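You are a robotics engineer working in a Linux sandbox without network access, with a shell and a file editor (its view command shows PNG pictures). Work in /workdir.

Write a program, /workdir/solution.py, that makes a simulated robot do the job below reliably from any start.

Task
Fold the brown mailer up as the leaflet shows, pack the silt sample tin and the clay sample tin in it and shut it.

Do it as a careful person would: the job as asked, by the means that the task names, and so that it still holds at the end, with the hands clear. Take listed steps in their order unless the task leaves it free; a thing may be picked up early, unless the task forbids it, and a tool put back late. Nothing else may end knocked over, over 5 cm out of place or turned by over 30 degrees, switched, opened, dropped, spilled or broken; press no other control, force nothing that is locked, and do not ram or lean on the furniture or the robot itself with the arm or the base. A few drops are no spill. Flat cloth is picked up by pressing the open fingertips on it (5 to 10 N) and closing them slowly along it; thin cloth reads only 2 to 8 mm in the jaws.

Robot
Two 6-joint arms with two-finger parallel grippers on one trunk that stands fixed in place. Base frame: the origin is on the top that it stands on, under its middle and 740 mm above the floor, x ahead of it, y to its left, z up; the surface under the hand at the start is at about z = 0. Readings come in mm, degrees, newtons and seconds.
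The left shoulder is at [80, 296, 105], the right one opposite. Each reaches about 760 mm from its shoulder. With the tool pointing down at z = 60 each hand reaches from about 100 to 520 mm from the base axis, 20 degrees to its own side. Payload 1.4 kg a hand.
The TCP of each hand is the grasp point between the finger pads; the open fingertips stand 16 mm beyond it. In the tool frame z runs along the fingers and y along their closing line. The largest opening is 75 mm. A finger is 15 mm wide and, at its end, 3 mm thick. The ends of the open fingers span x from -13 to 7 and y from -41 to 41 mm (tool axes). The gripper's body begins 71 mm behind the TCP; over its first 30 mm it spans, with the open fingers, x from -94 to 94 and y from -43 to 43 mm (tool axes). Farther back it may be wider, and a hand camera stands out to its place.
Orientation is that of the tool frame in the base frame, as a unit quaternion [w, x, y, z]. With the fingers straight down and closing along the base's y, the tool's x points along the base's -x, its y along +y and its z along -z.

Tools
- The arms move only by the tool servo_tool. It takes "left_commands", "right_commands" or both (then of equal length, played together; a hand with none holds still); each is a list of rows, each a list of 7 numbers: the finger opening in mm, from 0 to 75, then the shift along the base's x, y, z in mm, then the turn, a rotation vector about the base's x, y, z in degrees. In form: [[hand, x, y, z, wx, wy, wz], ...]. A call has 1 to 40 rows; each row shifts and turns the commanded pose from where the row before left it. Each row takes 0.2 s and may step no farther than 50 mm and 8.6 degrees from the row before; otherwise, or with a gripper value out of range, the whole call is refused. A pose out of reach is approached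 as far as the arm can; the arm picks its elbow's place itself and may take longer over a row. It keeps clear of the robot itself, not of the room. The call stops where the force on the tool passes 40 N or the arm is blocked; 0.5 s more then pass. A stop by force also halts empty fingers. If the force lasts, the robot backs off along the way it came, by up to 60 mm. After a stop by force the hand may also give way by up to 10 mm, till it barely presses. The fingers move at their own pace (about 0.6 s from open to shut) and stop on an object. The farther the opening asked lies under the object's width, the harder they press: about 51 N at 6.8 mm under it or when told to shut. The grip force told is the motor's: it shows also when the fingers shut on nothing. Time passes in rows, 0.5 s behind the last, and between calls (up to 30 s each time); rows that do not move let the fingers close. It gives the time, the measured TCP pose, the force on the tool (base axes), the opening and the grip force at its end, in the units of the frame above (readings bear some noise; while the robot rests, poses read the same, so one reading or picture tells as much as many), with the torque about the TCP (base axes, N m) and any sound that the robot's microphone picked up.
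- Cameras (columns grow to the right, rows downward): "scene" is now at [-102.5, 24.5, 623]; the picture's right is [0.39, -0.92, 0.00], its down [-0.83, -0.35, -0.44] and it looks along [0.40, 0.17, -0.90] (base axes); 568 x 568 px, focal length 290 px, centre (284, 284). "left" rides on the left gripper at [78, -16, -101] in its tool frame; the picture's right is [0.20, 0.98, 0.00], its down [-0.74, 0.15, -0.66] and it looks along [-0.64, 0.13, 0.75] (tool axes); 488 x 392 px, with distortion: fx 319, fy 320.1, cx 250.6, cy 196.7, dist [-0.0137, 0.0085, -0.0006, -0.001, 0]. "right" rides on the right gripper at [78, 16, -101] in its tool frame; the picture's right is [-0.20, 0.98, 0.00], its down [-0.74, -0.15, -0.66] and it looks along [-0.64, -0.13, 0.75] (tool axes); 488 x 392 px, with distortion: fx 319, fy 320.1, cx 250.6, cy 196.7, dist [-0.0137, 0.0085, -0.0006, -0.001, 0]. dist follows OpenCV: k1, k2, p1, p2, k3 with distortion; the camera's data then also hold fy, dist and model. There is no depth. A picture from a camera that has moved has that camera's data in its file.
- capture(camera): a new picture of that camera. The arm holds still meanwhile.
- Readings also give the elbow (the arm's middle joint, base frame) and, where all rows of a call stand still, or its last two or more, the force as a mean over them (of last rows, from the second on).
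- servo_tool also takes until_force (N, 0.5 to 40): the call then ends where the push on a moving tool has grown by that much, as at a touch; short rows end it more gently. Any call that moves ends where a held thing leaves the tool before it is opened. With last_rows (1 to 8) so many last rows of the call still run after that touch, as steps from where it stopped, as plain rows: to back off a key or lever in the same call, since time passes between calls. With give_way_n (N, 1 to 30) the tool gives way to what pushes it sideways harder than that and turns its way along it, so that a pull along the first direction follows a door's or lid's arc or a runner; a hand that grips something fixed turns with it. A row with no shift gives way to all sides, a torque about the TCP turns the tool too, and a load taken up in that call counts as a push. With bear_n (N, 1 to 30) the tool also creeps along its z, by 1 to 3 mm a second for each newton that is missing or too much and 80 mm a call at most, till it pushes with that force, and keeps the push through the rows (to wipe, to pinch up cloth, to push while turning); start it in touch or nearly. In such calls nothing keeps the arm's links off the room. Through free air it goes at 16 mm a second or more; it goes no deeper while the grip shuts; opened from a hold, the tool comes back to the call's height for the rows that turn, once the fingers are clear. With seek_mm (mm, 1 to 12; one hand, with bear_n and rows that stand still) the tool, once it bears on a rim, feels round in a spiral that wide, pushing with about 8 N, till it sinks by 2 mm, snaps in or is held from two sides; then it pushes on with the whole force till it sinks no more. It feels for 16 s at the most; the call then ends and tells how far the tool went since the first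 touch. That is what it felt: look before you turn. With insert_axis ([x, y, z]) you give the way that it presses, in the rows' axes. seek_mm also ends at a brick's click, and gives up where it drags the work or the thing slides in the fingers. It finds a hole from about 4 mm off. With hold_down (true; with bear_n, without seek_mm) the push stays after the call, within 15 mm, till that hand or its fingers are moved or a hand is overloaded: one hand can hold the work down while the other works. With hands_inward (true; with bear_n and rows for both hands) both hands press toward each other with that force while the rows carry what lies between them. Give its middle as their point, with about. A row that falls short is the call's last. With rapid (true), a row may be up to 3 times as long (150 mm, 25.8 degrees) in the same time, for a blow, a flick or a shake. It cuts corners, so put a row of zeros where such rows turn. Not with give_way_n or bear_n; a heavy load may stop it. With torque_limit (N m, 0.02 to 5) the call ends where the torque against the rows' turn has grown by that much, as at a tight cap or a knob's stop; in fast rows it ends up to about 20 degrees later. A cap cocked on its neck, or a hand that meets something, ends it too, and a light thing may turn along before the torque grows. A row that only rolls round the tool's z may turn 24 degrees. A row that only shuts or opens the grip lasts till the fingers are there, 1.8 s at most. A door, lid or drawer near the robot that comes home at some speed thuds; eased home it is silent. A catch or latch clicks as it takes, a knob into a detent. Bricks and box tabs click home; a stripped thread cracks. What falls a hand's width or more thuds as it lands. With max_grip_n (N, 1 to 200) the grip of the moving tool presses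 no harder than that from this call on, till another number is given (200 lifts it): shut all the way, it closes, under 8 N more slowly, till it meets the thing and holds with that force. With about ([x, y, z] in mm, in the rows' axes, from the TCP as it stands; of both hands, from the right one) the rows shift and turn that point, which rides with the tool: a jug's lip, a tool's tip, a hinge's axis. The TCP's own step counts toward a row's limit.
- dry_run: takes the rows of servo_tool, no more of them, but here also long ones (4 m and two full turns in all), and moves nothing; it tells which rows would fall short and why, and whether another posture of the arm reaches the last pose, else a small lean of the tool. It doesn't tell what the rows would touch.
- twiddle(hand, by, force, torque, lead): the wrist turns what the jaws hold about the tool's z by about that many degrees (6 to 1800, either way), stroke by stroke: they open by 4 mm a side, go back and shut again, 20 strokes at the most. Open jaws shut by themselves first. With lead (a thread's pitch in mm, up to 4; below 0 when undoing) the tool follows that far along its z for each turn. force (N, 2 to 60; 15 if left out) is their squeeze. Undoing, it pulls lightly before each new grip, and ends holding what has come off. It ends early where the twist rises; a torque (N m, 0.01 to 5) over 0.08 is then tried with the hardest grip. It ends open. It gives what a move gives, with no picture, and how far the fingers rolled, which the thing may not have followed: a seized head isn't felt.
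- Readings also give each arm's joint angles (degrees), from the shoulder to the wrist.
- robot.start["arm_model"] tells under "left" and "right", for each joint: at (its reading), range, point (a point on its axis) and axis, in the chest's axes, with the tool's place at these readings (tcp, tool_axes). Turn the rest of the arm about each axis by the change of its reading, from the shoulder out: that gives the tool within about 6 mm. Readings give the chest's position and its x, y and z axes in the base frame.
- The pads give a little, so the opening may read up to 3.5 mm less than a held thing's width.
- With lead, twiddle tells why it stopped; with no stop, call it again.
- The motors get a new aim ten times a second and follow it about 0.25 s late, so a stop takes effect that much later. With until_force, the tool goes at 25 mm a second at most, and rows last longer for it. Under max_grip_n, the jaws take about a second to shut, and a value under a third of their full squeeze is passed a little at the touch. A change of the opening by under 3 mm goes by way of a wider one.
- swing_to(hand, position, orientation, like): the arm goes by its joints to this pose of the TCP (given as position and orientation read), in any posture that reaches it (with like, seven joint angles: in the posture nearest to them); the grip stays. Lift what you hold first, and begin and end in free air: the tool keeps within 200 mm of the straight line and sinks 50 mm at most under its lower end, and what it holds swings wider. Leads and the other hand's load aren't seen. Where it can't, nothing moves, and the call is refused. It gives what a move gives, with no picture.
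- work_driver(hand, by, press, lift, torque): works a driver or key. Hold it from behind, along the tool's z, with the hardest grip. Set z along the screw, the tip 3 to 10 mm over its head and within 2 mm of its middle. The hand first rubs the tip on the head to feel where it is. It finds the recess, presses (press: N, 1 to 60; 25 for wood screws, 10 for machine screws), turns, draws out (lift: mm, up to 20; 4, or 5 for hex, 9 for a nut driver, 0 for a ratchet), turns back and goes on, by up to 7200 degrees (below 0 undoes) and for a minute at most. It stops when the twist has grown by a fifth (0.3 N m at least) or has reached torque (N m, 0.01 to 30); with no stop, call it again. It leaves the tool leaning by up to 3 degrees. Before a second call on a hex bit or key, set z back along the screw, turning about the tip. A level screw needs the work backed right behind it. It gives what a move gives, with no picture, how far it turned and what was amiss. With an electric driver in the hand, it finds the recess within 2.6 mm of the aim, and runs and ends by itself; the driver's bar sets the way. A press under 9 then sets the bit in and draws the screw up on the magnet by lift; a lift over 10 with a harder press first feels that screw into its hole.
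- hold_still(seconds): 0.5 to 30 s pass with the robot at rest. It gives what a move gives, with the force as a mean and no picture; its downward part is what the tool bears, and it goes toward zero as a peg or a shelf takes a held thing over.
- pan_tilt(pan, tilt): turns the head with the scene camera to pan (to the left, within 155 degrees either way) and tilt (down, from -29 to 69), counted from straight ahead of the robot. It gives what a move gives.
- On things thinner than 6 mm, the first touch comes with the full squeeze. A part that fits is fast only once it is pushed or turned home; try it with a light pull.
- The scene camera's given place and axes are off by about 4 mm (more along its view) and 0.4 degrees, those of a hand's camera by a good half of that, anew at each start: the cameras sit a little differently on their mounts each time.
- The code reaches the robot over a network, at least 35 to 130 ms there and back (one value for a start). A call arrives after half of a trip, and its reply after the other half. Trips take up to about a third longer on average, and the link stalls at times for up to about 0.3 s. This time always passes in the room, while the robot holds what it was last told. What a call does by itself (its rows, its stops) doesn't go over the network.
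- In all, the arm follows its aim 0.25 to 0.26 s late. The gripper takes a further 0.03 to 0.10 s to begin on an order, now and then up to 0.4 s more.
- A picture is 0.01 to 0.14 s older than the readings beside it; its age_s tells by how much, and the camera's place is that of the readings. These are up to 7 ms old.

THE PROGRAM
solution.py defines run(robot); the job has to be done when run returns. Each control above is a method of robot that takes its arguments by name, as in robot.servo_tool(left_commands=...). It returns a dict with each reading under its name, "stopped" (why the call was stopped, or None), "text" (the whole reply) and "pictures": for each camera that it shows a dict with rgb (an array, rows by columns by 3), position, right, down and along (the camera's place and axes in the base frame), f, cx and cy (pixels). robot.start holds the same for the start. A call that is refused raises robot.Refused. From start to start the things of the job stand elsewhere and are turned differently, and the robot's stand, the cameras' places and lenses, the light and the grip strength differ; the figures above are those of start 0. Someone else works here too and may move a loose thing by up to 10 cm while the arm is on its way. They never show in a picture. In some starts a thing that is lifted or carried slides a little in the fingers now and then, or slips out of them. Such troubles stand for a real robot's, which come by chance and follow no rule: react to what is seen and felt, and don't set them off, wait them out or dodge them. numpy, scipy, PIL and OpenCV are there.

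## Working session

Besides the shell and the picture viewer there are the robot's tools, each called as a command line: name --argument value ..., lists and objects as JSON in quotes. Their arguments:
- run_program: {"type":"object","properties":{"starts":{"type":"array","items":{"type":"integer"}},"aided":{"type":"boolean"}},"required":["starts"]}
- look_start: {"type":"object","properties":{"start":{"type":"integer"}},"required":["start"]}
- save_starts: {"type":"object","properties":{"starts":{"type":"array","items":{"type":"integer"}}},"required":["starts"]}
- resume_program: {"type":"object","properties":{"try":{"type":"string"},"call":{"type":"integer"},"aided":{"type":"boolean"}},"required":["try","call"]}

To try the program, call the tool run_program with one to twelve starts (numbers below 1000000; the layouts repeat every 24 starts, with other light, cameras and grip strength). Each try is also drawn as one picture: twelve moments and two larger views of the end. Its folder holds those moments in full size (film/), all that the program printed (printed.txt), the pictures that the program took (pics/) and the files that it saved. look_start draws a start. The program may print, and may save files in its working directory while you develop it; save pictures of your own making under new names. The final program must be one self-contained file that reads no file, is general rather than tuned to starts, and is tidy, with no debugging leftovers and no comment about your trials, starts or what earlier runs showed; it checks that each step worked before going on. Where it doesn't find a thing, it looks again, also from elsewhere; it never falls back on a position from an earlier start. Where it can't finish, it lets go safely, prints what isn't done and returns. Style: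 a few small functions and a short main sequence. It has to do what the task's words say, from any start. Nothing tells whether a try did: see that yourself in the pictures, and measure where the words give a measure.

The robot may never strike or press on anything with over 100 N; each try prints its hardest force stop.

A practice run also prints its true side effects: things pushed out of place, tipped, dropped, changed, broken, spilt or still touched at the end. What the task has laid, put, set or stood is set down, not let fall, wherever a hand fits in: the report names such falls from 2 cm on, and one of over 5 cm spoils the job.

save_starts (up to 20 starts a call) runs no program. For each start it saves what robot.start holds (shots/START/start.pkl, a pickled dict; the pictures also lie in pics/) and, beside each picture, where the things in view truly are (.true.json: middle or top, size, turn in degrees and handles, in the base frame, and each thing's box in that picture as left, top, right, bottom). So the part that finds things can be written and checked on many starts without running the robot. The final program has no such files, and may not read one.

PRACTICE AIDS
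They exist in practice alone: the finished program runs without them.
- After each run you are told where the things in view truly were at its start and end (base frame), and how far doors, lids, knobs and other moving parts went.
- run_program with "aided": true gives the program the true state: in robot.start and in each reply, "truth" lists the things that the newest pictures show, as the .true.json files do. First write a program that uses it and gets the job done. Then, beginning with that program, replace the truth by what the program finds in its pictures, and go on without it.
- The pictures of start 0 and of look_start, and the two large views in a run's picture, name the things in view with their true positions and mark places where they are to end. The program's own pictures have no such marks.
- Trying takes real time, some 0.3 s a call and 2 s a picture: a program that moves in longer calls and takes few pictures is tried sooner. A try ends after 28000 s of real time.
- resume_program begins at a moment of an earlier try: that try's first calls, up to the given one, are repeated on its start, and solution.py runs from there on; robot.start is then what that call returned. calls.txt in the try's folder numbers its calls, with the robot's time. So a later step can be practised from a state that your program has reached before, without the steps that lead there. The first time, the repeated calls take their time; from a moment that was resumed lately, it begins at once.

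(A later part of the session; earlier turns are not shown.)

```bash
cd /workdir; cat src/f_blank.py
```

```text
# ---------------------------------------------------------------- getting to know the place

CELL = 10
GROUND = np.stack(np.meshgrid(np.arange(-400, 801, CELL), np.arange(-800, 801, CELL), [0.], indexing='ij'), -1)[:, :, 0]


def on_ground(layer, points, coarse=1):
    cells = np.rint((points[..., :2] - GROUND[0, 0, :2]) / (CELL * coarse)).astype(int)
    return layer[np.clip(cells[..., 0], 0, layer.shape[0] - 1), np.clip(cells[..., 1], 0, layer.shape[1] - 1)]


def table_map(picture, mailer):
    """How far each cell of the ground is inside the table: the smooth, bright surface round the blank."""
    pixels = picture.project(GROUND)
    light = np.log(picture.sample(cv2.medianBlur(picture.rgb.sum(2), 5), pixels) + .01)
    apart = mailer.distance(GROUND)
    seen = (picture.sample(picture.clear, pixels) > .5) & (apart > 12)
    near = seen & (apart < 50)
    smooth = cv2.morphologyEx(light, cv2.MORPH_GRADIENT, np.ones((2, 2))) < .07
    alike = seen & smooth & (np.abs(light - np.median(light[near]) + .05) < .4)
    patches = cv2.connectedComponents(alike.astype(np.uint8), connectivity=4)[1]
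    table = np.isin(patches, patches[near & alike]) | (apart < 5)
    nearest = distance_transform_edt(~(seen | table), return_distances=False, return_indices=True)
    table = cv2.morphologyEx(table[tuple(nearest)].astype(np.uint8), cv2.MORPH_CLOSE, np.ones((13, 13)))
    return CELL * distance_transform_edt(cv2.medianBlur(table, 11))


def note_tins(job, picture, colours):
    for colour in colours:
        found = find_tin(picture, colour)
        if found and not (job.leaflet and leaflet_distance(job.leaflet, found[0]) < 15):
            job.tins[colour] = found[0]


def survey(job):
    """Finds the leaflet, the blank and the table with the head's camera."""
    rig = job.rig
    first = rig.picture('scene', data=rig.robot.start['pictures']['scene'])[0]
    job.leaflet = find_leaflet(first)
    note_tins(job, first, TINS)
    job.park(*SIDE)
    best = 0
    for pan, tilt in ((0, 64), (-40, 60), (40, 60), (130, 69), (-130, 69)):
        rig.call('pan_tilt', pan=pan, tilt=tilt)
        job.leaflet = job.leaflet or find_leaflet(job.picture('scene'))
        picture = job.picture('scene')
        mailer = search_pose(picture, Mailer({'x': 150}), 450, range(0, 360, 6))
        mailer, edges, share = fit_outline(picture, mailer, {'x': 20, 'y': 20, 'yaw': 10}, (6, 4, 3, 2))
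        if share > .5 and len(edges.pixels) > best:
            best, job.mailer = len(edges.pixels), mailer
            job.table = table_map(picture, mailer) if job.table is None else job.table
        if job.leaflet and job.mailer:
            break
    if pan:
        rig.call('pan_tilt', pan=0, tilt=64)
    if not job.mailer:
        raise Trouble('the blank is not seen')


def viewpoints(job, hand, targets, distances):
    """Postures, with ample room round the hand, in which its camera looks at the targets; and the camera's frames."""
    count, mount = len(targets), job.rig.mounts[hand]
    R = (rot(Z, job.random.uniform(0, 360, count)) @ rot(Y, job.random.uniform(130, 180, count))
         @ rot(Z, job.random.uniform(0, 360, count)))
    eyes = targets - R[..., 2] * job.random.uniform(*distances, (count, 1))
    axes = R @ mount.R.T
    q = job.rig.posture_for(hand, eyes + axes @ (TIP - mount.p), axes)
    good = np.flatnonzero((spare(q) > 8) & (np.abs(q[:, 4] - 90) < 60))
    centres, gaps = job.gaps(hand, q[good], job.rig.gap[hand])
    wrists = centres[:, BALL_LINK > 2]
    within = (wrists[..., 0] + np.abs(wrists[..., 1])).max(1) < max(640, np.abs(targets[:, :2]).sum(1).max() + 60)
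    good = good[((gaps - ROOM_IN_TRANSIT).min(1) > [16, 15, 35, 35, 25, 25]).all(1) & within]
    return q[good], [Frame(eyes[k], R[k]) for k in good]


def spread_views(job, hand, count):
    """Postures that show much of the blank's outline and are as unlike each other and earlier ones as can be."""
    targets = job.mailer.frame.out(job.random.uniform((-70, -30, 0), (70, 140, 0), (2500, 3)))
    q, cameras = viewpoints(job, hand, targets, (200, 330))
    lens, outline = job.rig.lenses[hand], job.mailer.place(EDGE_POINT, EDGE_PANEL)[::9]
    size = np.array(lens.clear.shape[::-1])
    shown = np.array([(np.abs(lens.project(outline, camera) / size - .5) < .48).all(1).mean() for camera in cameras])
    q = q[shown > min(.55, np.percentile(shown, 60))]
    used = [posture(hand, s.tool_read.p, s.tool_read.R) for s in job.sightings if s.camera == hand] or [PARK]
    chosen = []
    for _ in range(count):
        chosen.append(q[norm((q[:, None] - np.array(used + chosen)) * [1.5, 1.5, 1.5, 1, 1, .6]).min(1).argmax()])
    tour = [job.rig.q(hand)]
    while chosen:
        tour.append(chosen.pop(int(np.abs(np.array(chosen) - tour[-1]).max(1).argmin())))
    return tour[1:]


def sighting(job, camera):
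    picture, read = job.rig.picture(camera, job.leaflet)
    edges = blank_edges(picture, job.mailer)
    return [Sighting(camera, picture, read, camera in SIDE and job.rig.read(camera), edges, len(job.lies))] if edges else []


def learn_errors(job, views=7):
    """Works out how far the arms and cameras are from their readings by looking at the flat blank from many postures."""
    for hand in SIDE:
        for _ in range(3):
            job.look()
            lie, seen = job.mailer, sighting(job, 'scene')
            for q in spread_views(job, hand, views):
                with suppress(NoWay):
                    job.travel(hand, q)
                    seen += sighting(job, hand)
            job.park(hand)
            job.look()
            if len(seen) > views - 2 and norm(job.mailer.frame.p - lie.frame.p) < 3:
                break
        else:
            raise Trouble(f'the {hand} camera does not make out the blank')
        job.sightings += seen
        job.lies.append(lie)
    job.rig.errors, job.lies = calibrate(job.sightings, job.lies)
    job.mailer = job.lies[-1]
    job.look()


# ---------------------------------------------------------------- the tins

TINS = {'blue': 'silt', 'red': 'clay'}
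GRIP_HEIGHT = 6


def search_tin(job, colour):
    """Looks for a tin with the head's camera, then with the hands' where it was last and all round."""
    last = job.tins.pop(colour, None)
    note_tins(job, job.picture('scene'), [colour])
    spots = [vec(x, y * s, 0) for x, y in ((60, 130), (130, 470), (300, 200), (340, 440)) for s in (1, -1)]
    for spot in ([] if last is None else [last]) + spots:
        if colour in job.tins:
            return
        hand = 'left' if spot[1] > 0 else 'right'
        job.park(OTHER[hand])
        q, _ = viewpoints(job, hand, np.tile(spot, (1500, 1)), (230, 300))
        for goal in q[np.argsort(np.abs(q - job.rig.q(hand)).max(1))[:3]]:
            with suppress(NoWay):
                job.travel(hand, goal)
                note_tins(job, job.picture(hand), [colour])
                break
    if colour not in job.tins:
        raise Trouble(f'the {TINS[colour]} sample tin is not seen')


def grips(job, foot, hands, leans=(0, 20, 35)):
    """The hand that can grip a tin standing here, with its waypoints above and round it; None if none can."""
    options = []
    for hand in hands:
        home = bearing(arm_base(hand) - foot)
        tilted = [(lean, aim(home + turn, lean, roll)) for lean in leans if lean for turn in range(-90, 91, 30)
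                  for roll in (0, 180)]
        for lean, axes in [(0, aim(home, 0, roll)) for roll in range(0, 360, 20)] + tilted:
            grip = Way(foot + Z * GRIP_HEIGHT, axes, 75)
            options.append((hand, 2 * lean, [grip.moved(axes[:, 2] * -60), grip]))
    return job.best_of(options)


def pick_up(job, colour, hands, leans):
    """Grips the tin and lifts it off the table. Gives the hand and how it held the tin there; None if out of reach."""
    rig = job.rig
    for _ in range(8):
        if colour not in job.tins:
            search_tin(job, colour)
        foot = job.tins[colour]
        found = grips(job, foot, hands, leans)
        if not found:
            return None
        hand, (above, grip) = found
        job.park(OTHER[hand])
        job.reach(hand, above)
        seen = find_tin(job.picture(hand), colour)
        if not seen:
            search_tin(job, colour)
            continue
        job.tins[colour] = seen[0]
        if norm(seen[0] - foot) > 12 or not seen[1]:
            continue
        above, grip = above.moved(seen[0] - foot, step=15), grip.moved(seen[0] - foot, step=15)
        rig.follow(hand, [above.moved(grip.axes[:, 2] * 25)])
        if rig.follow(hand, [grip], until_force=22):
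            rig.follow(hand, [replace(grip, gap=0, stay=.8), grip.moved(Z * 25, gap=0, step=12)])
            if rig.opening(hand) > 35:
                del job.tins[colour]
                return hand, grip
        rig.follow(hand, [above])
    raise Trouble(f'the {TINS[colour]} sample tin does not stay in the fingers')


def resting_places(job, hand, grip):
    """Options to set down a tin, held so, out of the way and within easy reach."""
    options = []
    for foot in (vec(x, y * SIDE[hand], 0) for x in (130, 215, 290) for y in (400, 440, 480)):
        if job.mailer.distance(foot) > 70 and all(norm(foot - other) > 110 for other in job.tins.values()):
            sure = on_ground(job.table, foot) > 50
            cost = norm(foot - vec(215, 400 * SIDE[hand], 0)) / 20 if sure else norm(foot - arm_base(hand))
            for turn in range(0, 360, 30):
                down = Way(foot + Z * GRIP_HEIGHT, rot(Z, turn) @ grip.axes, 75)
                options.append((hand, cost + abs(wrap(turn)) / 60, [down.moved(Z * 25), down]))
    return options


def set_aside(job, colour):
    """Stands the tin beside an arm, if that can be done on the side away from the other tin."""
    others = [foot for name, foot in job.tins.items() if name != colour]
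    hands = sorted(SIDE, key=lambda h: SIDE[h] * sum(foot[1] for foot in others) - SIDE[h] * job.tins[colour][1])
    for _ in range(4):
        hand, grip = next(filter(None, (pick_up(job, colour, [h], (0, 20, 35)) for h in hands)), (None, None))
        found = hand and job.best_of(resting_places(job, hand, grip))
        if not found:
            raise Trouble(f'the {TINS[colour]} sample tin cannot be set aside')
        above, down = found[1]
        job.reach(hand, replace(above, gap=0))
        if job.rig.opening(hand) > 35:
            job.rig.follow(hand, [replace(down, gap=0), replace(down, stay=.6),
                                  down.moved(down.axes[:, 2] * -65, step=20)])
            job.tins[colour] = down.tip * [1, 1, 0]
            return job.park(hand)
        job.park(hand)
        search_tin(job, colour)
    raise Trouble(f'the {TINS[colour]} sample tin does not stay in the fingers')


def clear_table(job):
    """Finds both tins and moves those that stand where the mailer is to be folded."""
    for colour in TINS:
        if colour not in job.tins:
            search_tin(job, colour)
    for colour in sorted(TINS, key=lambda c: abs(job.tins[c][1])):
        if abs(job.tins[colour][1]) < 350:
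            set_aside(job, colour)


# ---------------------------------------------------------------- sliding the flat blank

FRICTION_MIDDLE, FRICTION_RADIUS = vec(0, 51.5, 0), 132
PUSH_LEAN, PUSH_RUN_UP, PUSH_LAG = 18, 13, 5


def push_table():
    """Every push on an edge, in the blank's frame: the fingertip's path, and the blank's shift and turn along it."""
    right = [(202, -24, 180), (202, 0, 180), (202, 24, 180), (178, 49.3, -90), (178, -49.3, 90), (120, 169, 180),
             (30, 262, -90), (30, -108.5, 90), (68, -108.5, 90)]
    paths, shifts, turns = [], [], []
    for u, v, inward in right + [(-u, v, 180 - inward) for u, v, inward in right] + [(0, 262, -90)]:
        for slant in (-10, 0, 10):
            point, force = vec(u, v, 0), heading(inward + slant)
            spin = np.cross(point - FRICTION_MIDDLE, force)[2] / FRICTION_RADIUS ** 2
            speed = norm(force + spin * np.cross(Z, point - FRICTION_MIDDLE))
            for length in (10, 18, 30, 45, 65, 90, 115, 145):
                travel = np.linspace(0, length, 7) / speed
                turn = np.degrees(spin * travel)
                shift = rot(Z, turn / 2) @ (force - spin * np.cross(Z, FRICTION_MIDDLE))
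                shift *= (travel * np.sinc(turn / 360))[:, None]
                path = shift + rot(Z, turn) @ (point + PUSH_LAG * heading(inward))
                paths.append(np.r_[[point - PUSH_RUN_UP * heading(inward)], path])
                shifts.append(shift)
                turns.append(turn)
    return np.array(paths), np.array(shifts), np.array(turns)


PUSH_PATH, PUSH_SHIFT, PUSH_TURN = push_table()


def push_axes(azimuth, roll):
    """The fingers trail, so that the arm's give lifts them rather than digs them in."""
    return aim(azimuth, PUSH_LEAN, roll) @ rot(Y, -14)


def reach_map(job):
    """For cells of the ground and twelve directions, one bit for each hand and roll that can push there."""
    cells = GROUND[::3, ::3]
    bits = np.zeros((*cells.shape[:2], 12), int)
    for first, hand in zip((0, 12), SIDE):
        near = (np.abs(norm(cells - arm_base(hand)) - 360) < 235) & (cells[..., 0] > -130) & (cells[..., 0] < 520)
        for direction, roll in np.ndindex(12, 12):
            free = job.ease(hand, cells[near], push_axes(30 * direction, 30 * roll), alone=True) > 8
            bits[near, direction] |= free << (first + roll)
    return bits


def pose_misses(poses, goal):
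    return np.stack([poses[..., 0] - goal[0], poses[..., 1] - goal[1], wrap(poses[..., 2] - goal[2])], -1)


def plan_push(job, bits, goal, slack, barred, inside):
    """The first of the fewest pushes found that bring the blank to the goal (x, y, yaw); None if none are found.

    A beam search, in which the blank's middle stays so far inside the table."""
    outline = EDGE_POINT[::12]
    room = np.min([norm(GROUND - foot) - TIN_RADIUS for foot in job.tins.values()]
                  + [leaflet_distance(job.leaflet, GROUND) if job.leaflet else GROUND[..., 2] + FAR], 0)
    least = min(15, on_ground(room, job.mailer.frame.out(outline)).min() - 3)
    poses, firsts, visited = vec(job.mailer['x'], job.mailer['y'], job.mailer['yaw'])[None], None, set()
    for _ in range(14):
        R, places = rot(Z, poses[:, 2]), poses * [1, 1, 0]
        paths = PUSH_PATH[:, [0, 4, 7]] @ np.swapaxes(R, 1, 2)[:, None] + places[:, None, None]
        shared = np.bitwise_and.reduce(on_ground(bits, paths, 3), axis=2)
        direction = np.rint(bearing(paths[:, :, 2] - paths[:, :, 0]) / 30).astype(int)[..., None] + [-1, 0, 1]
        able = np.take_along_axis(shared, direction % 12, 2).any(2) & (on_ground(job.table, paths) > 20).all(2)
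        able &= (on_ground(room, paths) > 15).all(2)
        if firsts is None:
            able[:, barred] = False
        parent, push = np.nonzero(able)
        after = places[parent] + apply(R[parent], PUSH_SHIFT[push, -1]) + (poses[parent, 2] + PUSH_TURN[push, -1])[:, None] * Z
        middle = after * [1, 1, 0] + rot(Z, after[:, 2]) @ FRICTION_MIDDLE
        miss = np.abs(pose_misses(after, goal) / slack).max(1)
        away = norm(middle - np.r_[goal[:2], 0] - rot(Z, goal[2]) @ FRICTION_MIDDLE) / 110
        order = np.argsort(np.where(miss < .7, miss - 1, away + np.abs(wrap(after[:, 2] - goal[2])) / 45))[:6000]
        order = order[on_ground(job.table, middle[order]) >= inside]
        stages = rot(Z, poses[parent[order], 2:] + PUSH_TURN[push[order]][:, 2::2])
        swept = (outline @ np.swapaxes(stages, 2, 3) + places[parent[order], None, None]
                 + (PUSH_SHIFT[push[order]][:, 2::2] @ np.swapaxes(R[parent[order]], 1, 2))[:, :, None])
        kept = []
        for k in order[on_ground(room, swept).min((1, 2)) >= least]:
            key = tuple(np.rint(after[k] / [20, 20, 8]))
            if miss[k] < .7:
                return push[k] if firsts is None else firsts[parent[k]]
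            if key not in visited and len(kept) < 250:
                visited.add(key)
                kept.append(k)
        if not kept:
            break
        poses, firsts = after[kept], push[kept] if firsts is None else firsts[parent[kept]]


def push_blank(job, push):
    """Makes one of the table's pushes. False if no hand can, or there is no table to start from."""
    path, frame = PUSH_PATH[push], job.mailer.frame
    along = heading(bearing(path[-1] - path[1]))
    options = [(hand, abs(turn) / 5, [Way(tip, push_axes(bearing(along) + turn, roll)).placed(frame)
                                      for tip in (path[0] + Z * 45, path[0], path[4], path[-1], path[-1] + Z * 45)])
               for hand in SIDE for turn in range(-45, 46, 15) for roll in range(0, 360, 15)]
    found = job.best_of(options, alone=True)
    if not found:
        return False
    hand, (above, start, *_) = found
    job.park(OTHER[hand])
    try:
        job.reach(hand, above)
        job.look()
        if norm(job.mailer.frame.out(path[0]) - start.tip) > 5:
            return True
        shift = job.rig.land(hand, start)
    except Trouble:
        return False
    job.rig.follow(hand, [replace(start, tip=frame.out(tip) + shift - Z * min(5, 1 + 2 * k), step=5,
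                                  push=frame.R @ along * 3 - Z * 2) for k, tip in enumerate(path[1:])])
    job.lift(hand)
    x, y, _ = frame.out(PUSH_SHIFT[push, -1])
    job.mailer = job.mailer.but({'x': x, 'y': y, 'yaw': wrap(job.mailer['yaw'] + PUSH_TURN[push, -1])})
    job.look()
    return True


def lay_blank(job, goal=(96, 15, -88), slack=(9, 16, 6)):
    """Slides the blank, push by push on its edges, to where both hands can work on it."""
    bits, barred = None, []
    for _ in range(30):
        if (np.abs(pose_misses(vec(job.mailer['x'], job.mailer['y'], job.mailer['yaw']), goal)) < slack).all():
            return job.park(*SIDE)
        bits = reach_map(job) if bits is None else bits
        plans = (plan_push(job, bits, goal, slack, barred, inside) for inside in (120, 85, 50))
        push = next((push for push in plans if push is not None), None)
        if push is None:
            raise Trouble('no way is found to slide the blank into place')
        barred = [] if push_blank(job, push) else barred + [push]
    raise Trouble('the blank does not slide into place')
```

```bash
cd /workdir; cat src/g_strokes.py src/h_steps.py
```

```text
# ---------------------------------------------------------------- strokes, for the right hand in the mailer's frame

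def spoke(out, angle):
    """The direction from a crease along a panel that lay towards the bearing out and is now folded up by the angle."""
    return heading(out) * np.cos(np.radians(angle)) + Z * np.sin(np.radians(angle))


def behind_lid(u, radius, angle, off=4):
    """A place just outside the back wall and lid when they stand at the angle."""
    return vec(u, 54, 1.5) + spoke(90, angle) * radius + spoke(90, angle - 90) * off


def prise_ways(crease, out, length, roll, squeeze, tilt, end):
    """From the table the fingertips press into a panel's edge and rise, so that friction takes the edge along."""
    def at(angle, sink, push):
        return Way(crease + spoke(out, angle) * length + heading(out) * 2.5 - Z * sink, aim(out, 1 - tilt * angle, roll),
                   0, push, 2, .2)
    return [at(0, 0, (0, 0, 0)).moved(heading(out) * 7), at(0, 2, -squeeze * heading(out))] + [
        at(t, .5, 3 * spoke(out, t + 90) - squeeze * spoke(out, t)) for t in (8, 14, *range(20, end + 1, 5))]


def lid_lift_ways():
    """Lifts the lid and back wall by the rear edge of the raised wing, and holds them past upright."""
    def axes(t):
        return rot(Y, np.interp(t, [0, 45], [12, 25])) @ aim(80, np.interp(t, [0, 45], [8, 0]), 180)

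    def edge(t, radius, drop):
        return vec(98, 54, -drop) + spoke(90, t) * radius + spoke(90, t + 90) * 7

    def inwards(t):
        return -.4 * X - .915 * spoke(90, t)
    ways = [Way(edge(0, 159, 7), axes(0)), Way(edge(0, 146, 6), axes(0), 0, 5 * inwards(0), 3, .2)]
    ways += [Way(edge(t, 140, drop) + Y * 5, axes(t), 0, push * inwards(t) + 1.3 * spoke(90, t + 90) + Z * 2 * (t < 60), 4, .2)
             for t, push, drop in ((8, 4, 6), (18, 4, 6), (30, 3.6, 6), (42, 2.4, 6), (55, 1.2, 7), (70, 0, 11), (85, 0, 18))]
    return ways + [Way(behind_lid(93, 118, 100, 2), axes(100), 0, 2 * spoke(90, 190), stay=10)] + [
        Way(behind_lid(*place), axes(100), step=10) for place in ((98, 122, 80), (98, 125, 65), (145, 125, 65))]


def front_ways(start):
    """Gets under the front wall, which stands at the start angle, takes it over and presses it down inside."""
    crease, length, low = vec(-25, -54, 0), 54.5, 54.5 * np.sin(np.radians(start))

    def axes(t):
        return aim(-90, np.interp(t, [start, 110], [5, 30]), 90)

    def under(t, drop):
        lean = np.interp(t, [start, 110], [5, 30])
        return crease + spoke(-90, t) * length - Z * (drop - 1) - Y * (2.6 + drop * np.tan(np.radians(10 - lean)))

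    def behind(t, radius):
        return crease + Z * 1.5 + spoke(-90, t) * radius + spoke(-90, t - 90) * 3.7
    ways = [Way(crease + vec(0, -length - 12, 1), axes(0)), Way(under(start, low), axes(start), 0, Y * 8.4, 3, .2)]
    ways += [Way(under(t, drop), axes(t), 0, 3 * spoke(-90, t + 90) - push * spoke(-90, t), 3, .2)
             for t, drop, push in (((start + 50) / 2, low, 12), (50, max(low, 12), 9.6), (70, 16, 3.6))]
    ways += [Way(behind(t, 38), axes(t), 0, push * spoke(-90, t + 90), 4, .2) for t, push in ((95, 4), (120, 5), (140, 8))]
    upright = aim(-90, 15, 90)
    ways += [Way(behind(115, 44), upright, step=4), Way(behind(125, 44), upright, step=4)]
    ways += [Way(behind(t, 44), upright, 0, push * spoke(-90, t + 90), 2, stay)
             for t, push, stay in ((135, 4, .2), (140, 8, .2), (145, 14, .2), (150, 20, .2), (152, 26, 15))]
    return ways + [Way(behind(t, radius), upright) for t, radius in ((140, 48), (120, 48), (100, 48), (90, 75))]


def back_ways(start):
    """Takes the lid from the start angle far over the base, so that the back wall springs back to upright."""
    def axes(t):
        return rot(Y, np.interp(t, [90, 130], [25, 18])) @ aim(85, np.interp(t, [46, 100], [3, 5]), 180)

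    def under(t, off):
        return behind_lid(76, 148, t, 0) + vec(0, off, -14)
    ways = [Way(under(start, 25) + (45, 0, 20), axes(0)), Way(under(start, 20), axes(0), step=12)]
    ways += [Way(under(t, 5), axes(t), 0, push * spoke(90, t + 90)) for t, push in ((start, 0), (65, 1.5), (85, 2.5))
             if t >= start]
    ways += [Way(behind_lid(u, radius, t), axes(t), 0, push * spoke(90, t + 90))
             for t, radius, u, push in ((100, 126, 71, 2.5), (120, 100, 61, 3), (128, 70, 56, 3), (131, 46, 56, 4))]
    ways += [Way(behind_lid(56, 46, 148), axes(148), 0, 9 * spoke(90, 238), 2, 12)]
    ways += [Way(behind_lid(u, radius, t, 5), axes(t), step=8)
             for t, radius, u in ((135, 50, 56), (122, 100, 66), (102, 126, 76), (78, 135, 79))]
    return ways + [Way(behind_lid(145, 135, 78), axes(72), step=15)]


def nudge_ways():
    """Brings a back wall that leans outwards upright."""
    axes, clear = aim(0, 35, -120), behind_lid(150, 45, 70, 12) + Z * 20
    return [Way(clear, axes), Way(behind_lid(103, 45, 70, 10), axes, step=12), Way(behind_lid(78, 45, 70, 8), axes, step=12),
            *(Way(behind_lid(78, 45, t, 5), axes, 0, 2 * spoke(90, t + 90), 4, .6) for t in (85, 94)),
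            Way(behind_lid(78, 45, 75, 10), axes), Way(clear, axes, step=15)]


def ear_ways(wall, angles, height, first, last, stay):
    """Pushes an ear through the angles; the hand turns from the first (azimuth, lean, roll) to the last."""
    def at(t, off=4.5, push=0, **more):
        ear = Mailer({wall: 87, f'right {wall} ear': t}).panels[f'right {wall} ear']
        axes = aim(*(np.interp(t, [angles[0], angles[-1]], ends) for ends in zip(first, last)))
        return Way(ear.out(vec(123, (54 + height) * (1 if wall == 'back' else -1), 1.5 - off)), axes, 0, ear.R @ Z * push,
                   **more)
    rest = angles[-1] * .57
    return [at(angles[0], 20).moved((20, 0, 25)), at(angles[0], 14, step=12),
            *(at(t, push=2, step=5) for t in angles[:-1]), at(angles[-1], push=3, step=5, stay=stay),
            at((angles[-1] + rest) / 2, step=8), at(rest - 14, step=8), at(rest - 14, step=15).moved((25, 0, 30))]


BACK_EAR_OVER = ear_ways('back', (-28, 10, 50, 95), 22, (14, 37, -91), (-2, 53, -107), 1.4)
BACK_EAR_HOME = ear_ways('back', (45, 90, 125, 158), 27, (-36, 38, 58), (-25, 39, 82), 10)
FRONT_EAR_HOME = ear_ways('front', (-28, 20, 70, 115, 147), 34, (-5, 18, 108), (13, 49, 5), 10)


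def pinched_turn(path, stay_at, stay):
    """Pinches a panel at the first of the path's places and axes, takes it along the path and lets it go."""
    ways = [Way(*place, stay=stay * (k == stay_at)) for k, place in enumerate(path)]
    first, last = ways[0], ways[-1]
    return [first.moved(first.axes[:, 2] * -58, gap=44), replace(first, gap=44, step=12), replace(first, stay=.8),
            *ways[1:], replace(last, gap=24, stay=.4), last.moved(last.axes[:, 2] * -58, gap=24, step=12)]


def wing_back_ways():
    """Flattens the wing that was prised up, as it would be in the side wall's way."""
    return pinched_turn([(vec(77, 54, 118) + heading(-t) * 20, aim(-t, 45, 0)) for t in (22, 3, -16, -35, -19, -3)], 3, 5)


def flap_ways():
    def at(t):
        return vec(54, 54, 56.4) + rot(X, -t / 10.8) @ Z * 104.7 + rot(X, t) @ Z * 24, rot(X, t) @ aim(0, 90, 0)
    return pinched_turn([at(t) for t in (*np.linspace(0, 108, 6), 65)], 5, 7)


def wing_ways():
    """One finger sweeps the wing round to the inside of the lid; then the jaws shut on both."""
    axes = aim(0, 80, 0)

    def sweep(u, v, gap, push=(0, 0), **more):
        return Way(vec(u, v + gap / 2 + 1.5, 106), axes, gap, (*push, 0), **more)

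    def squeeze(u, gap, **more):
        return Way(vec(u, 56 - gap / 2, 106), axes, gap, **more)
    return [sweep(150, 84, 54).moved(Z * 15), sweep(106, 84, 54, step=12),
            *(sweep(*place) for place in ((108, 50, 54, (0, -1.5)), (108, 34, 54, (0, -2.5)), (101, 21, 54, (-1, -2)),
                                          (89, 15, 54, (-2, -1)), (74, 19, 54, (-2, 0)), (63, 25, 42, (-2, 1)),
                                          (56, 30, 33, (-1, 1)))),
            squeeze(51, 24, push=-X, stay=.4), squeeze(49, 12, stay=8), squeeze(70, 36, step=8),
            squeeze(125, 44, step=8).moved(Z * 15)]


def front_grip(u, lean):
    """The jaws shut on the upright front wall."""
    return Way(vec(u, -54, 28), aim(0, lean, 0))


def tumble_ways(grip):
    """Rolls the mailer, held by the front wall, onto its side wall and back, which breaks that crease."""
    crease = vec(88.3, 0, 0)
    return [Way(crease + rot(Y, t) @ (grip.tip - crease), rot(Y, t) @ grip.axes, 0, -5 * Z, 8, 5 * (t == 62))
            for t in (*np.linspace(0, 62, 10)[1:], *np.linspace(62, 0, 8)[1:])]


def side_ways():
    """The inner finger lifts the side wall; the jaws straddle it, fold its lining down inside and squeeze the tabs home."""
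    def lifting(u, z, side, lean, gap, push, step=6):
        axes = rot(Y, side) @ aim(-90, lean, 0)
        return Way(vec(u, -6, z) + axes[:, 1] * np.sign(axes[0, 1]) * gap / 2, axes, gap, push, step)

    def astride(u, v, z, gap, push=0, step=4, stay=0):
        return Way(vec(u, v, z), aim(-90, 38, 0), gap, -push * Z, step, stay)
    return [lifting(215, 50, 30, 15, 0, 0 * X), lifting(195, 28, 30, 15, 0, 0 * X, 12), lifting(170, 36, 30, 15, 0, 0 * X),
            lifting(152, 55, 30, 26.5, 0, -X), lifting(130, 68, 30, 38, 0, -2 * X), lifting(110, 76, 22.5, 38, 14, -2 * X),
            lifting(92, 82, 15, 38, 28, -2 * X), lifting(74, 82, 7.5, 38, 42, -2 * X), lifting(63, 72, 0, 38, 42, -2 * X - Z),
            astride(84, -6, 52, 42, 3, stay=.4), astride(82, -6, 36, 42, 3), astride(78, 0, 22, 40, 1),
            astride(76, 0, 11, 38, stay=.4),
            *(astride(u, 0, z, gap, step=10, stay=.8) for u, z, gap in ((78, 11, 27), (80, 14, 21), (82, 17, 15), (84, 22, 9))),
            astride(84, 0, 10, 9, step=2, stay=.4), astride(84, 0, 14, 0, stay=1), astride(84, 0, 14, 30, stay=.8),
            astride(84, -26, 75, 30, step=12)]


def shut_ways():
    """One finger lies on the lid and the other keeps the flap folded under until it is behind the front wall."""
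    def down(angle):
        return rot(X, angle) @ -Z

    def ridge(lid):
        return vec(0, 54, 56.4) - 104.7 * down(lid)

    def axes(tilt, lid):
        return rot(X, tilt) @ aim(0, np.interp(lid, [20, 73], [40, 8]), 0)

    def fork(lid, flap, tilt, gap=None, push=2.5):
        pad = ridge(lid) + 26 * down(lid + flap - 180) + 1.5 * down(lid + flap - 270)
        gap = gap or (1.5 - (pad - ridge(lid)) @ down(lid + 90)) / (down(tilt + 90) @ down(lid + 90))
        return Way(pad + down(tilt + 90) * gap / 2, axes(tilt, lid), gap, -push * Z)

    def press(lid, tilt, gap, push, stay=0):
        return Way(ridge(lid) + 24 * down(lid) + 1.5 * down(lid + 90) - down(tilt + 90) * gap / 2, axes(tilt, lid), gap,
                   -push * down(lid + 90), stay=stay)
    return [Way(vec(10, 54, 205), axes(0, 0), 50), fork(0, 66, 0, 50, 0), fork(8, 90, 0, 45, 3), fork(15, 112, 0, 36, 4),
            fork(22, 130, 0), fork(35, 135, 10), fork(50, 135, 25), fork(62, 135, 35), replace(fork(73, 135, 42), stay=.6),
            press(73, 38, 45, 2), press(76, 28, 60, 2, .6), press(83, 20, 60, 3), press(90, 15, 60, 8, 10),
            press(90, 15, 60, 0).moved(Z * 8), press(90, 15, 60, 0).moved(Z * 70, step=12)]


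# ---------------------------------------------------------------- the steps

def expect(job, angles):
    job.mailer = job.mailer.but(angles)


def play_stroke(job, hand, ways):
    job.approach(hand, ways[0])
    job.stroke(hand, ways[1:])


def pin_down(job, tip, axes, push):
    """The left hand presses the blank on the table."""
    pin = Way(tip, axes, 0, push).of('left')
    job.approach('left', pin.moved(Z * 45, push=(0, 0, 0)))
    job.rig.pin('left', *job.placed('left', [pin]))


def prise(job, ways):
    """Gives the shift with which the fingertips met the table."""
    job.approach('right', ways[0].moved(Z * 45))
    shift = job.rig.land('right', *job.placed('right', ways[:1]))
    job.stroke('right', ways[1:], shift)
    return shift


def lift_lid(job):
    """Brings the back wall halfway up, with the lid."""
    for _ in range(4):
        lay_blank(job)
        pin_down(job, vec(-28, 165, 3), aim(-150, 28, -90), (5, 2, -22))
        ways = prise_ways(vec(77, 168, 0), 0, 43, -90, 10, .35, 50)
        shift = prise(job, ways)
        job.stroke('right', [replace(ways[-1], push=(0, 0, 0), step=8).moved(X * 10), ways[0].moved(Z * 55, step=15)])
        job.lift('left')
        expect(job, {'right wing': 20})
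        pin_down(job, vec(-25, -2, 3), aim(210, 19, -32), (0, 2, -18))
        ways = lid_lift_ways()
        job.approach('right', ways[0].moved(Z * 45))
        job.stroke('right', [ways[0].moved(Z * 10, step=15), *ways], shift * Z)
        job.lift('left')
        job.park('right')
        expect(job, {'back': 45, 'right wing': 26})
        job.look(back=range(0, 80, 5))
        if job.mailer['back'] > 25:
            return
        expect(job, {'back': 0})
    raise Trouble('the lid does not come up')


def slide_forward(job, goal=vec(216, -3, 0)):
    """Makes room in front of the blank. One finger pushes the back wall's foot, the other keeps the base from tipping."""
    for _ in range(3):
        if job.mailer['x'] > goal[0] - 12:
            return
        start = Way(vec(0, 16, 7), aim(0, 20, 0), 56, step=12)
        job.approach('left', start.moved(Z * 40))
        u, v, _ = job.mailer.frame.into(goal)
        shift = vec(np.clip(u, -v / 4, v / 4), v, 0)
        end = start.moved(shift * [-1, 1, 0] + Y * 14, step=7)
        job.stroke('left', [start, start.moved(Y * 12), end, end.moved(Y * -10), end.moved((0, -14, 40), step=15)])
        expect(job, dict(zip('xy', job.mailer.frame.out(shift))))
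        job.look()


def raise_front(job):
    for _ in range(4):
        slide_forward(job)
        pin_down(job, vec(-41, 28, 3), aim(135, 25, 60), (0, -5, -24))
        ways = prise_ways(vec(-25, -54, 0), -90, 54.5, 90, 17, .15, 40)
        shift = prise(job, ways)
        job.stroke('right', [replace(ways[-1], push=(0, 0, 0), step=8).moved((0, -16, 8)), ways[0].moved((0, -4, 25))])
        job.look()
        job.stroke('right', front_ways(11), shift * Z)
        job.lift('left', 75)
        job.park(*SIDE)
        expect(job, {'front': 91, 'left front ear': -25, 'right front ear': -25})
        job.look(front=range(0, 111, 10))
        if job.mailer['front'] > 70:
            return
        expect(job, {'left front ear': 0, 'right front ear': 0})
    raise Trouble('the front wall does not come up')


def take_hold(job, hand, u, lean):
    """Grips the front wall."""
    grip = front_grip(u, lean)
    for _ in range(3):
        off = 6 if job.mailer['back'] > 70 else 0
        above = grip.moved((22 * np.tan(np.radians(lean)), -off, 55), gap=56)
        job.approach(hand, above)
        job.stroke(hand, [grip.moved(-off * Y, gap=56, step=12), grip.moved(-Y, stay=1)])
        if 1 < job.rig.opening(hand) < 7:
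            return grip
        job.let_go(hand, 56)
        job.park(hand)
    raise Trouble('the front wall is not felt in the fingers')


def carry(job, hand, grip, goal, push):
    """Slides the gripped mailer to the goal (x, y, yaw) and holds it down there."""
    expect(job, dict(zip(('x', 'y', 'yaw'), goal)))
    job.stroke(hand, [grip.moved(Z * 2, step=12), replace(grip, push=-push * Z)])
    job.look()


def pose_for(hand, x, y, yaw):
    return (x, y, yaw) if hand == 'right' else (x, -y, -180 - yaw)


def release(job, holder):
    job.park(OTHER[holder])
    job.let_go(holder)
    job.park(holder)


def raise_back(job):
    for _ in range(3):
        carry(job, 'right', take_hold(job, 'right', 25, 0), (162, 10, -90), 5)
        release(job, 'right')
        pin_down(job, vec(-155, 10, 3), aim(180, 20, 90), (0, 2, -24))
        play_stroke(job, 'right', back_ways(min(job.mailer['back'], 80)))
        job.lift('left', 75)
        job.park(*SIDE)
        expect(job, {'back': 90, 'left back ear': -21, 'right back ear': -21})
        job.look(back=range(30, 111, 5))
        if job.mailer['back'] > 80:
            return
    raise Trouble('the back wall does not stay up')


def fold_ears(job, hand):
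    holder = OTHER[hand]
    carry(job, holder, take_hold(job, holder, 40, 30), pose_for(hand, 168, 15, -90), 12)
    for ways, angles in ((BACK_EAR_OVER, {f'{hand} back ear': 50}), (BACK_EAR_HOME, {f'{hand} back ear': 92}),
                         (FRONT_EAR_HOME, {f'{hand} front ear': 90})):
        play_stroke(job, hand, ways)
        expect(job, angles)
    job.look(back=range(60, 101, 4))
    if job.mailer['back'] < 84:
        play_stroke(job, hand, nudge_ways())
        expect(job, {'back': 88})
    if job.mailer[f'{hand} wing'] > 10:
        play_stroke(job, hand, wing_back_ways())
        expect(job, {f'{hand} wing': -3})
    release(job, holder)


def lock_side(job, hand):
    holder = OTHER[hand]
    grip = take_hold(job, hand, 25, 0)
    carry(job, hand, grip, pose_for(hand, 225, 0, -62), 5)
    job.stroke(hand, tumble_ways(grip))
    job.let_go(hand)
    expect(job, {f'{hand} wall': 32})
    ways = side_ways()
    job.approach(hand, ways[0])
    job.stroke(holder, [replace(take_hold(job, holder, 40, 30), push=-15 * Z)])
    clicks = job.rig.clicks
    play_stroke(job, hand, ways)
    expect(job, {f'{hand} wall': 90, f'{hand} rim': 81, f'{hand} lining': 99})
    release(job, holder)
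    if job.rig.clicks < clicks + 2:
        raise Trouble(f'the {hand} side wall is not heard to lock')


def pack_tin(job, colour, hand, u):
    """Sets the tin down in the mailer, at u as the right hand would."""
    for _ in range(4):
        if not pick_up(job, colour, [hand], ()):
            set_aside(job, colour)
            continue
        entry, down = Way(vec(190, -10, 78), aim(0, 0, 0)), Way(vec(u, -3, GRIP_HEIGHT + CARD), aim(0, 0, 0))
        job.approach(hand, entry)
        if job.rig.opening(hand) > 35:
            job.stroke(hand, [down.moved(Z * 69, step=20), down.moved(Z * 11, step=20), replace(down, step=4, stay=.4)])
            held = job.rig.opening(hand) > 35
            job.stroke(hand, [replace(down, gap=56, stay=.8), down.moved(Z * 76, gap=56, step=20),
                              replace(entry, gap=56, step=25)])
            if held:
                return job.park(hand)
        job.park(hand)
    raise Trouble(f'the {TINS[colour]} sample tin is not packed')


def pack_tins(job):
    for colour, hand in zip(sorted(TINS, key=lambda c: -job.tins[c][1]), SIDE):
        pack_tin(job, colour, hand, -28)


def fold_lid(job, hand):
    holder = OTHER[hand]
    carry(job, holder, take_hold(job, holder, 40, 30), pose_for(hand, 215, 45, -86), 12)
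    if hand == 'right':
        play_stroke(job, hand, flap_ways())
        expect(job, {'flap': 66})
    play_stroke(job, hand, wing_ways())
    expect(job, {f'{hand} wing': 96})
    release(job, holder)


def shut_lid(job):
    play_stroke(job, 'right', shut_ways())
    expect(job, {'lid': 90, 'flap': 90})
    job.park('right')
    job.look(lid=range(0, 91, 10))
    if job.mailer['lid'] < 85:
        raise Trouble('the lid does not stay shut')


STEPS = (('finding the blank', survey), ('learning the arms', learn_errors), ('moving the tins aside', clear_table),
         ('laying the blank ready', lay_blank), ('learning the arms there', learn_errors),
         ('lifting the lid', lift_lid), ('raising the front wall', raise_front), ('raising the back wall', raise_back),
         ('folding the right ears', fold_ears, 'right'), ('folding the left ears', fold_ears, 'left'),
         ('locking the right side', lock_side, 'right'), ('locking the left side', lock_side, 'left'),
         ('packing the tins', pack_tins),
         ('folding the flap and right wing', fold_lid, 'right'), ('folding the left wing', fold_lid, 'left'),
         ('shutting the lid', shut_lid))


def give_up(job):
    for hand in SIDE:
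        with suppress(Trouble, job.rig.robot.Refused):
            job.let_go(hand, 60)
    for hand in SIDE:
        with suppress(Trouble, job.rig.robot.Refused):
            job.park(hand)


def run(robot):
    job = Job(robot)
    for number, (_, step, *arguments) in enumerate(STEPS):
        try:
            step(job, *arguments)
        except (Trouble, robot.Refused) as trouble:
            give_up(job)
            print(f'Stopped because {trouble}. Not done:', ', '.join(name for name, *_ in STEPS[number:]))
            return
    print('The mailer is folded, packed and shut.')
```

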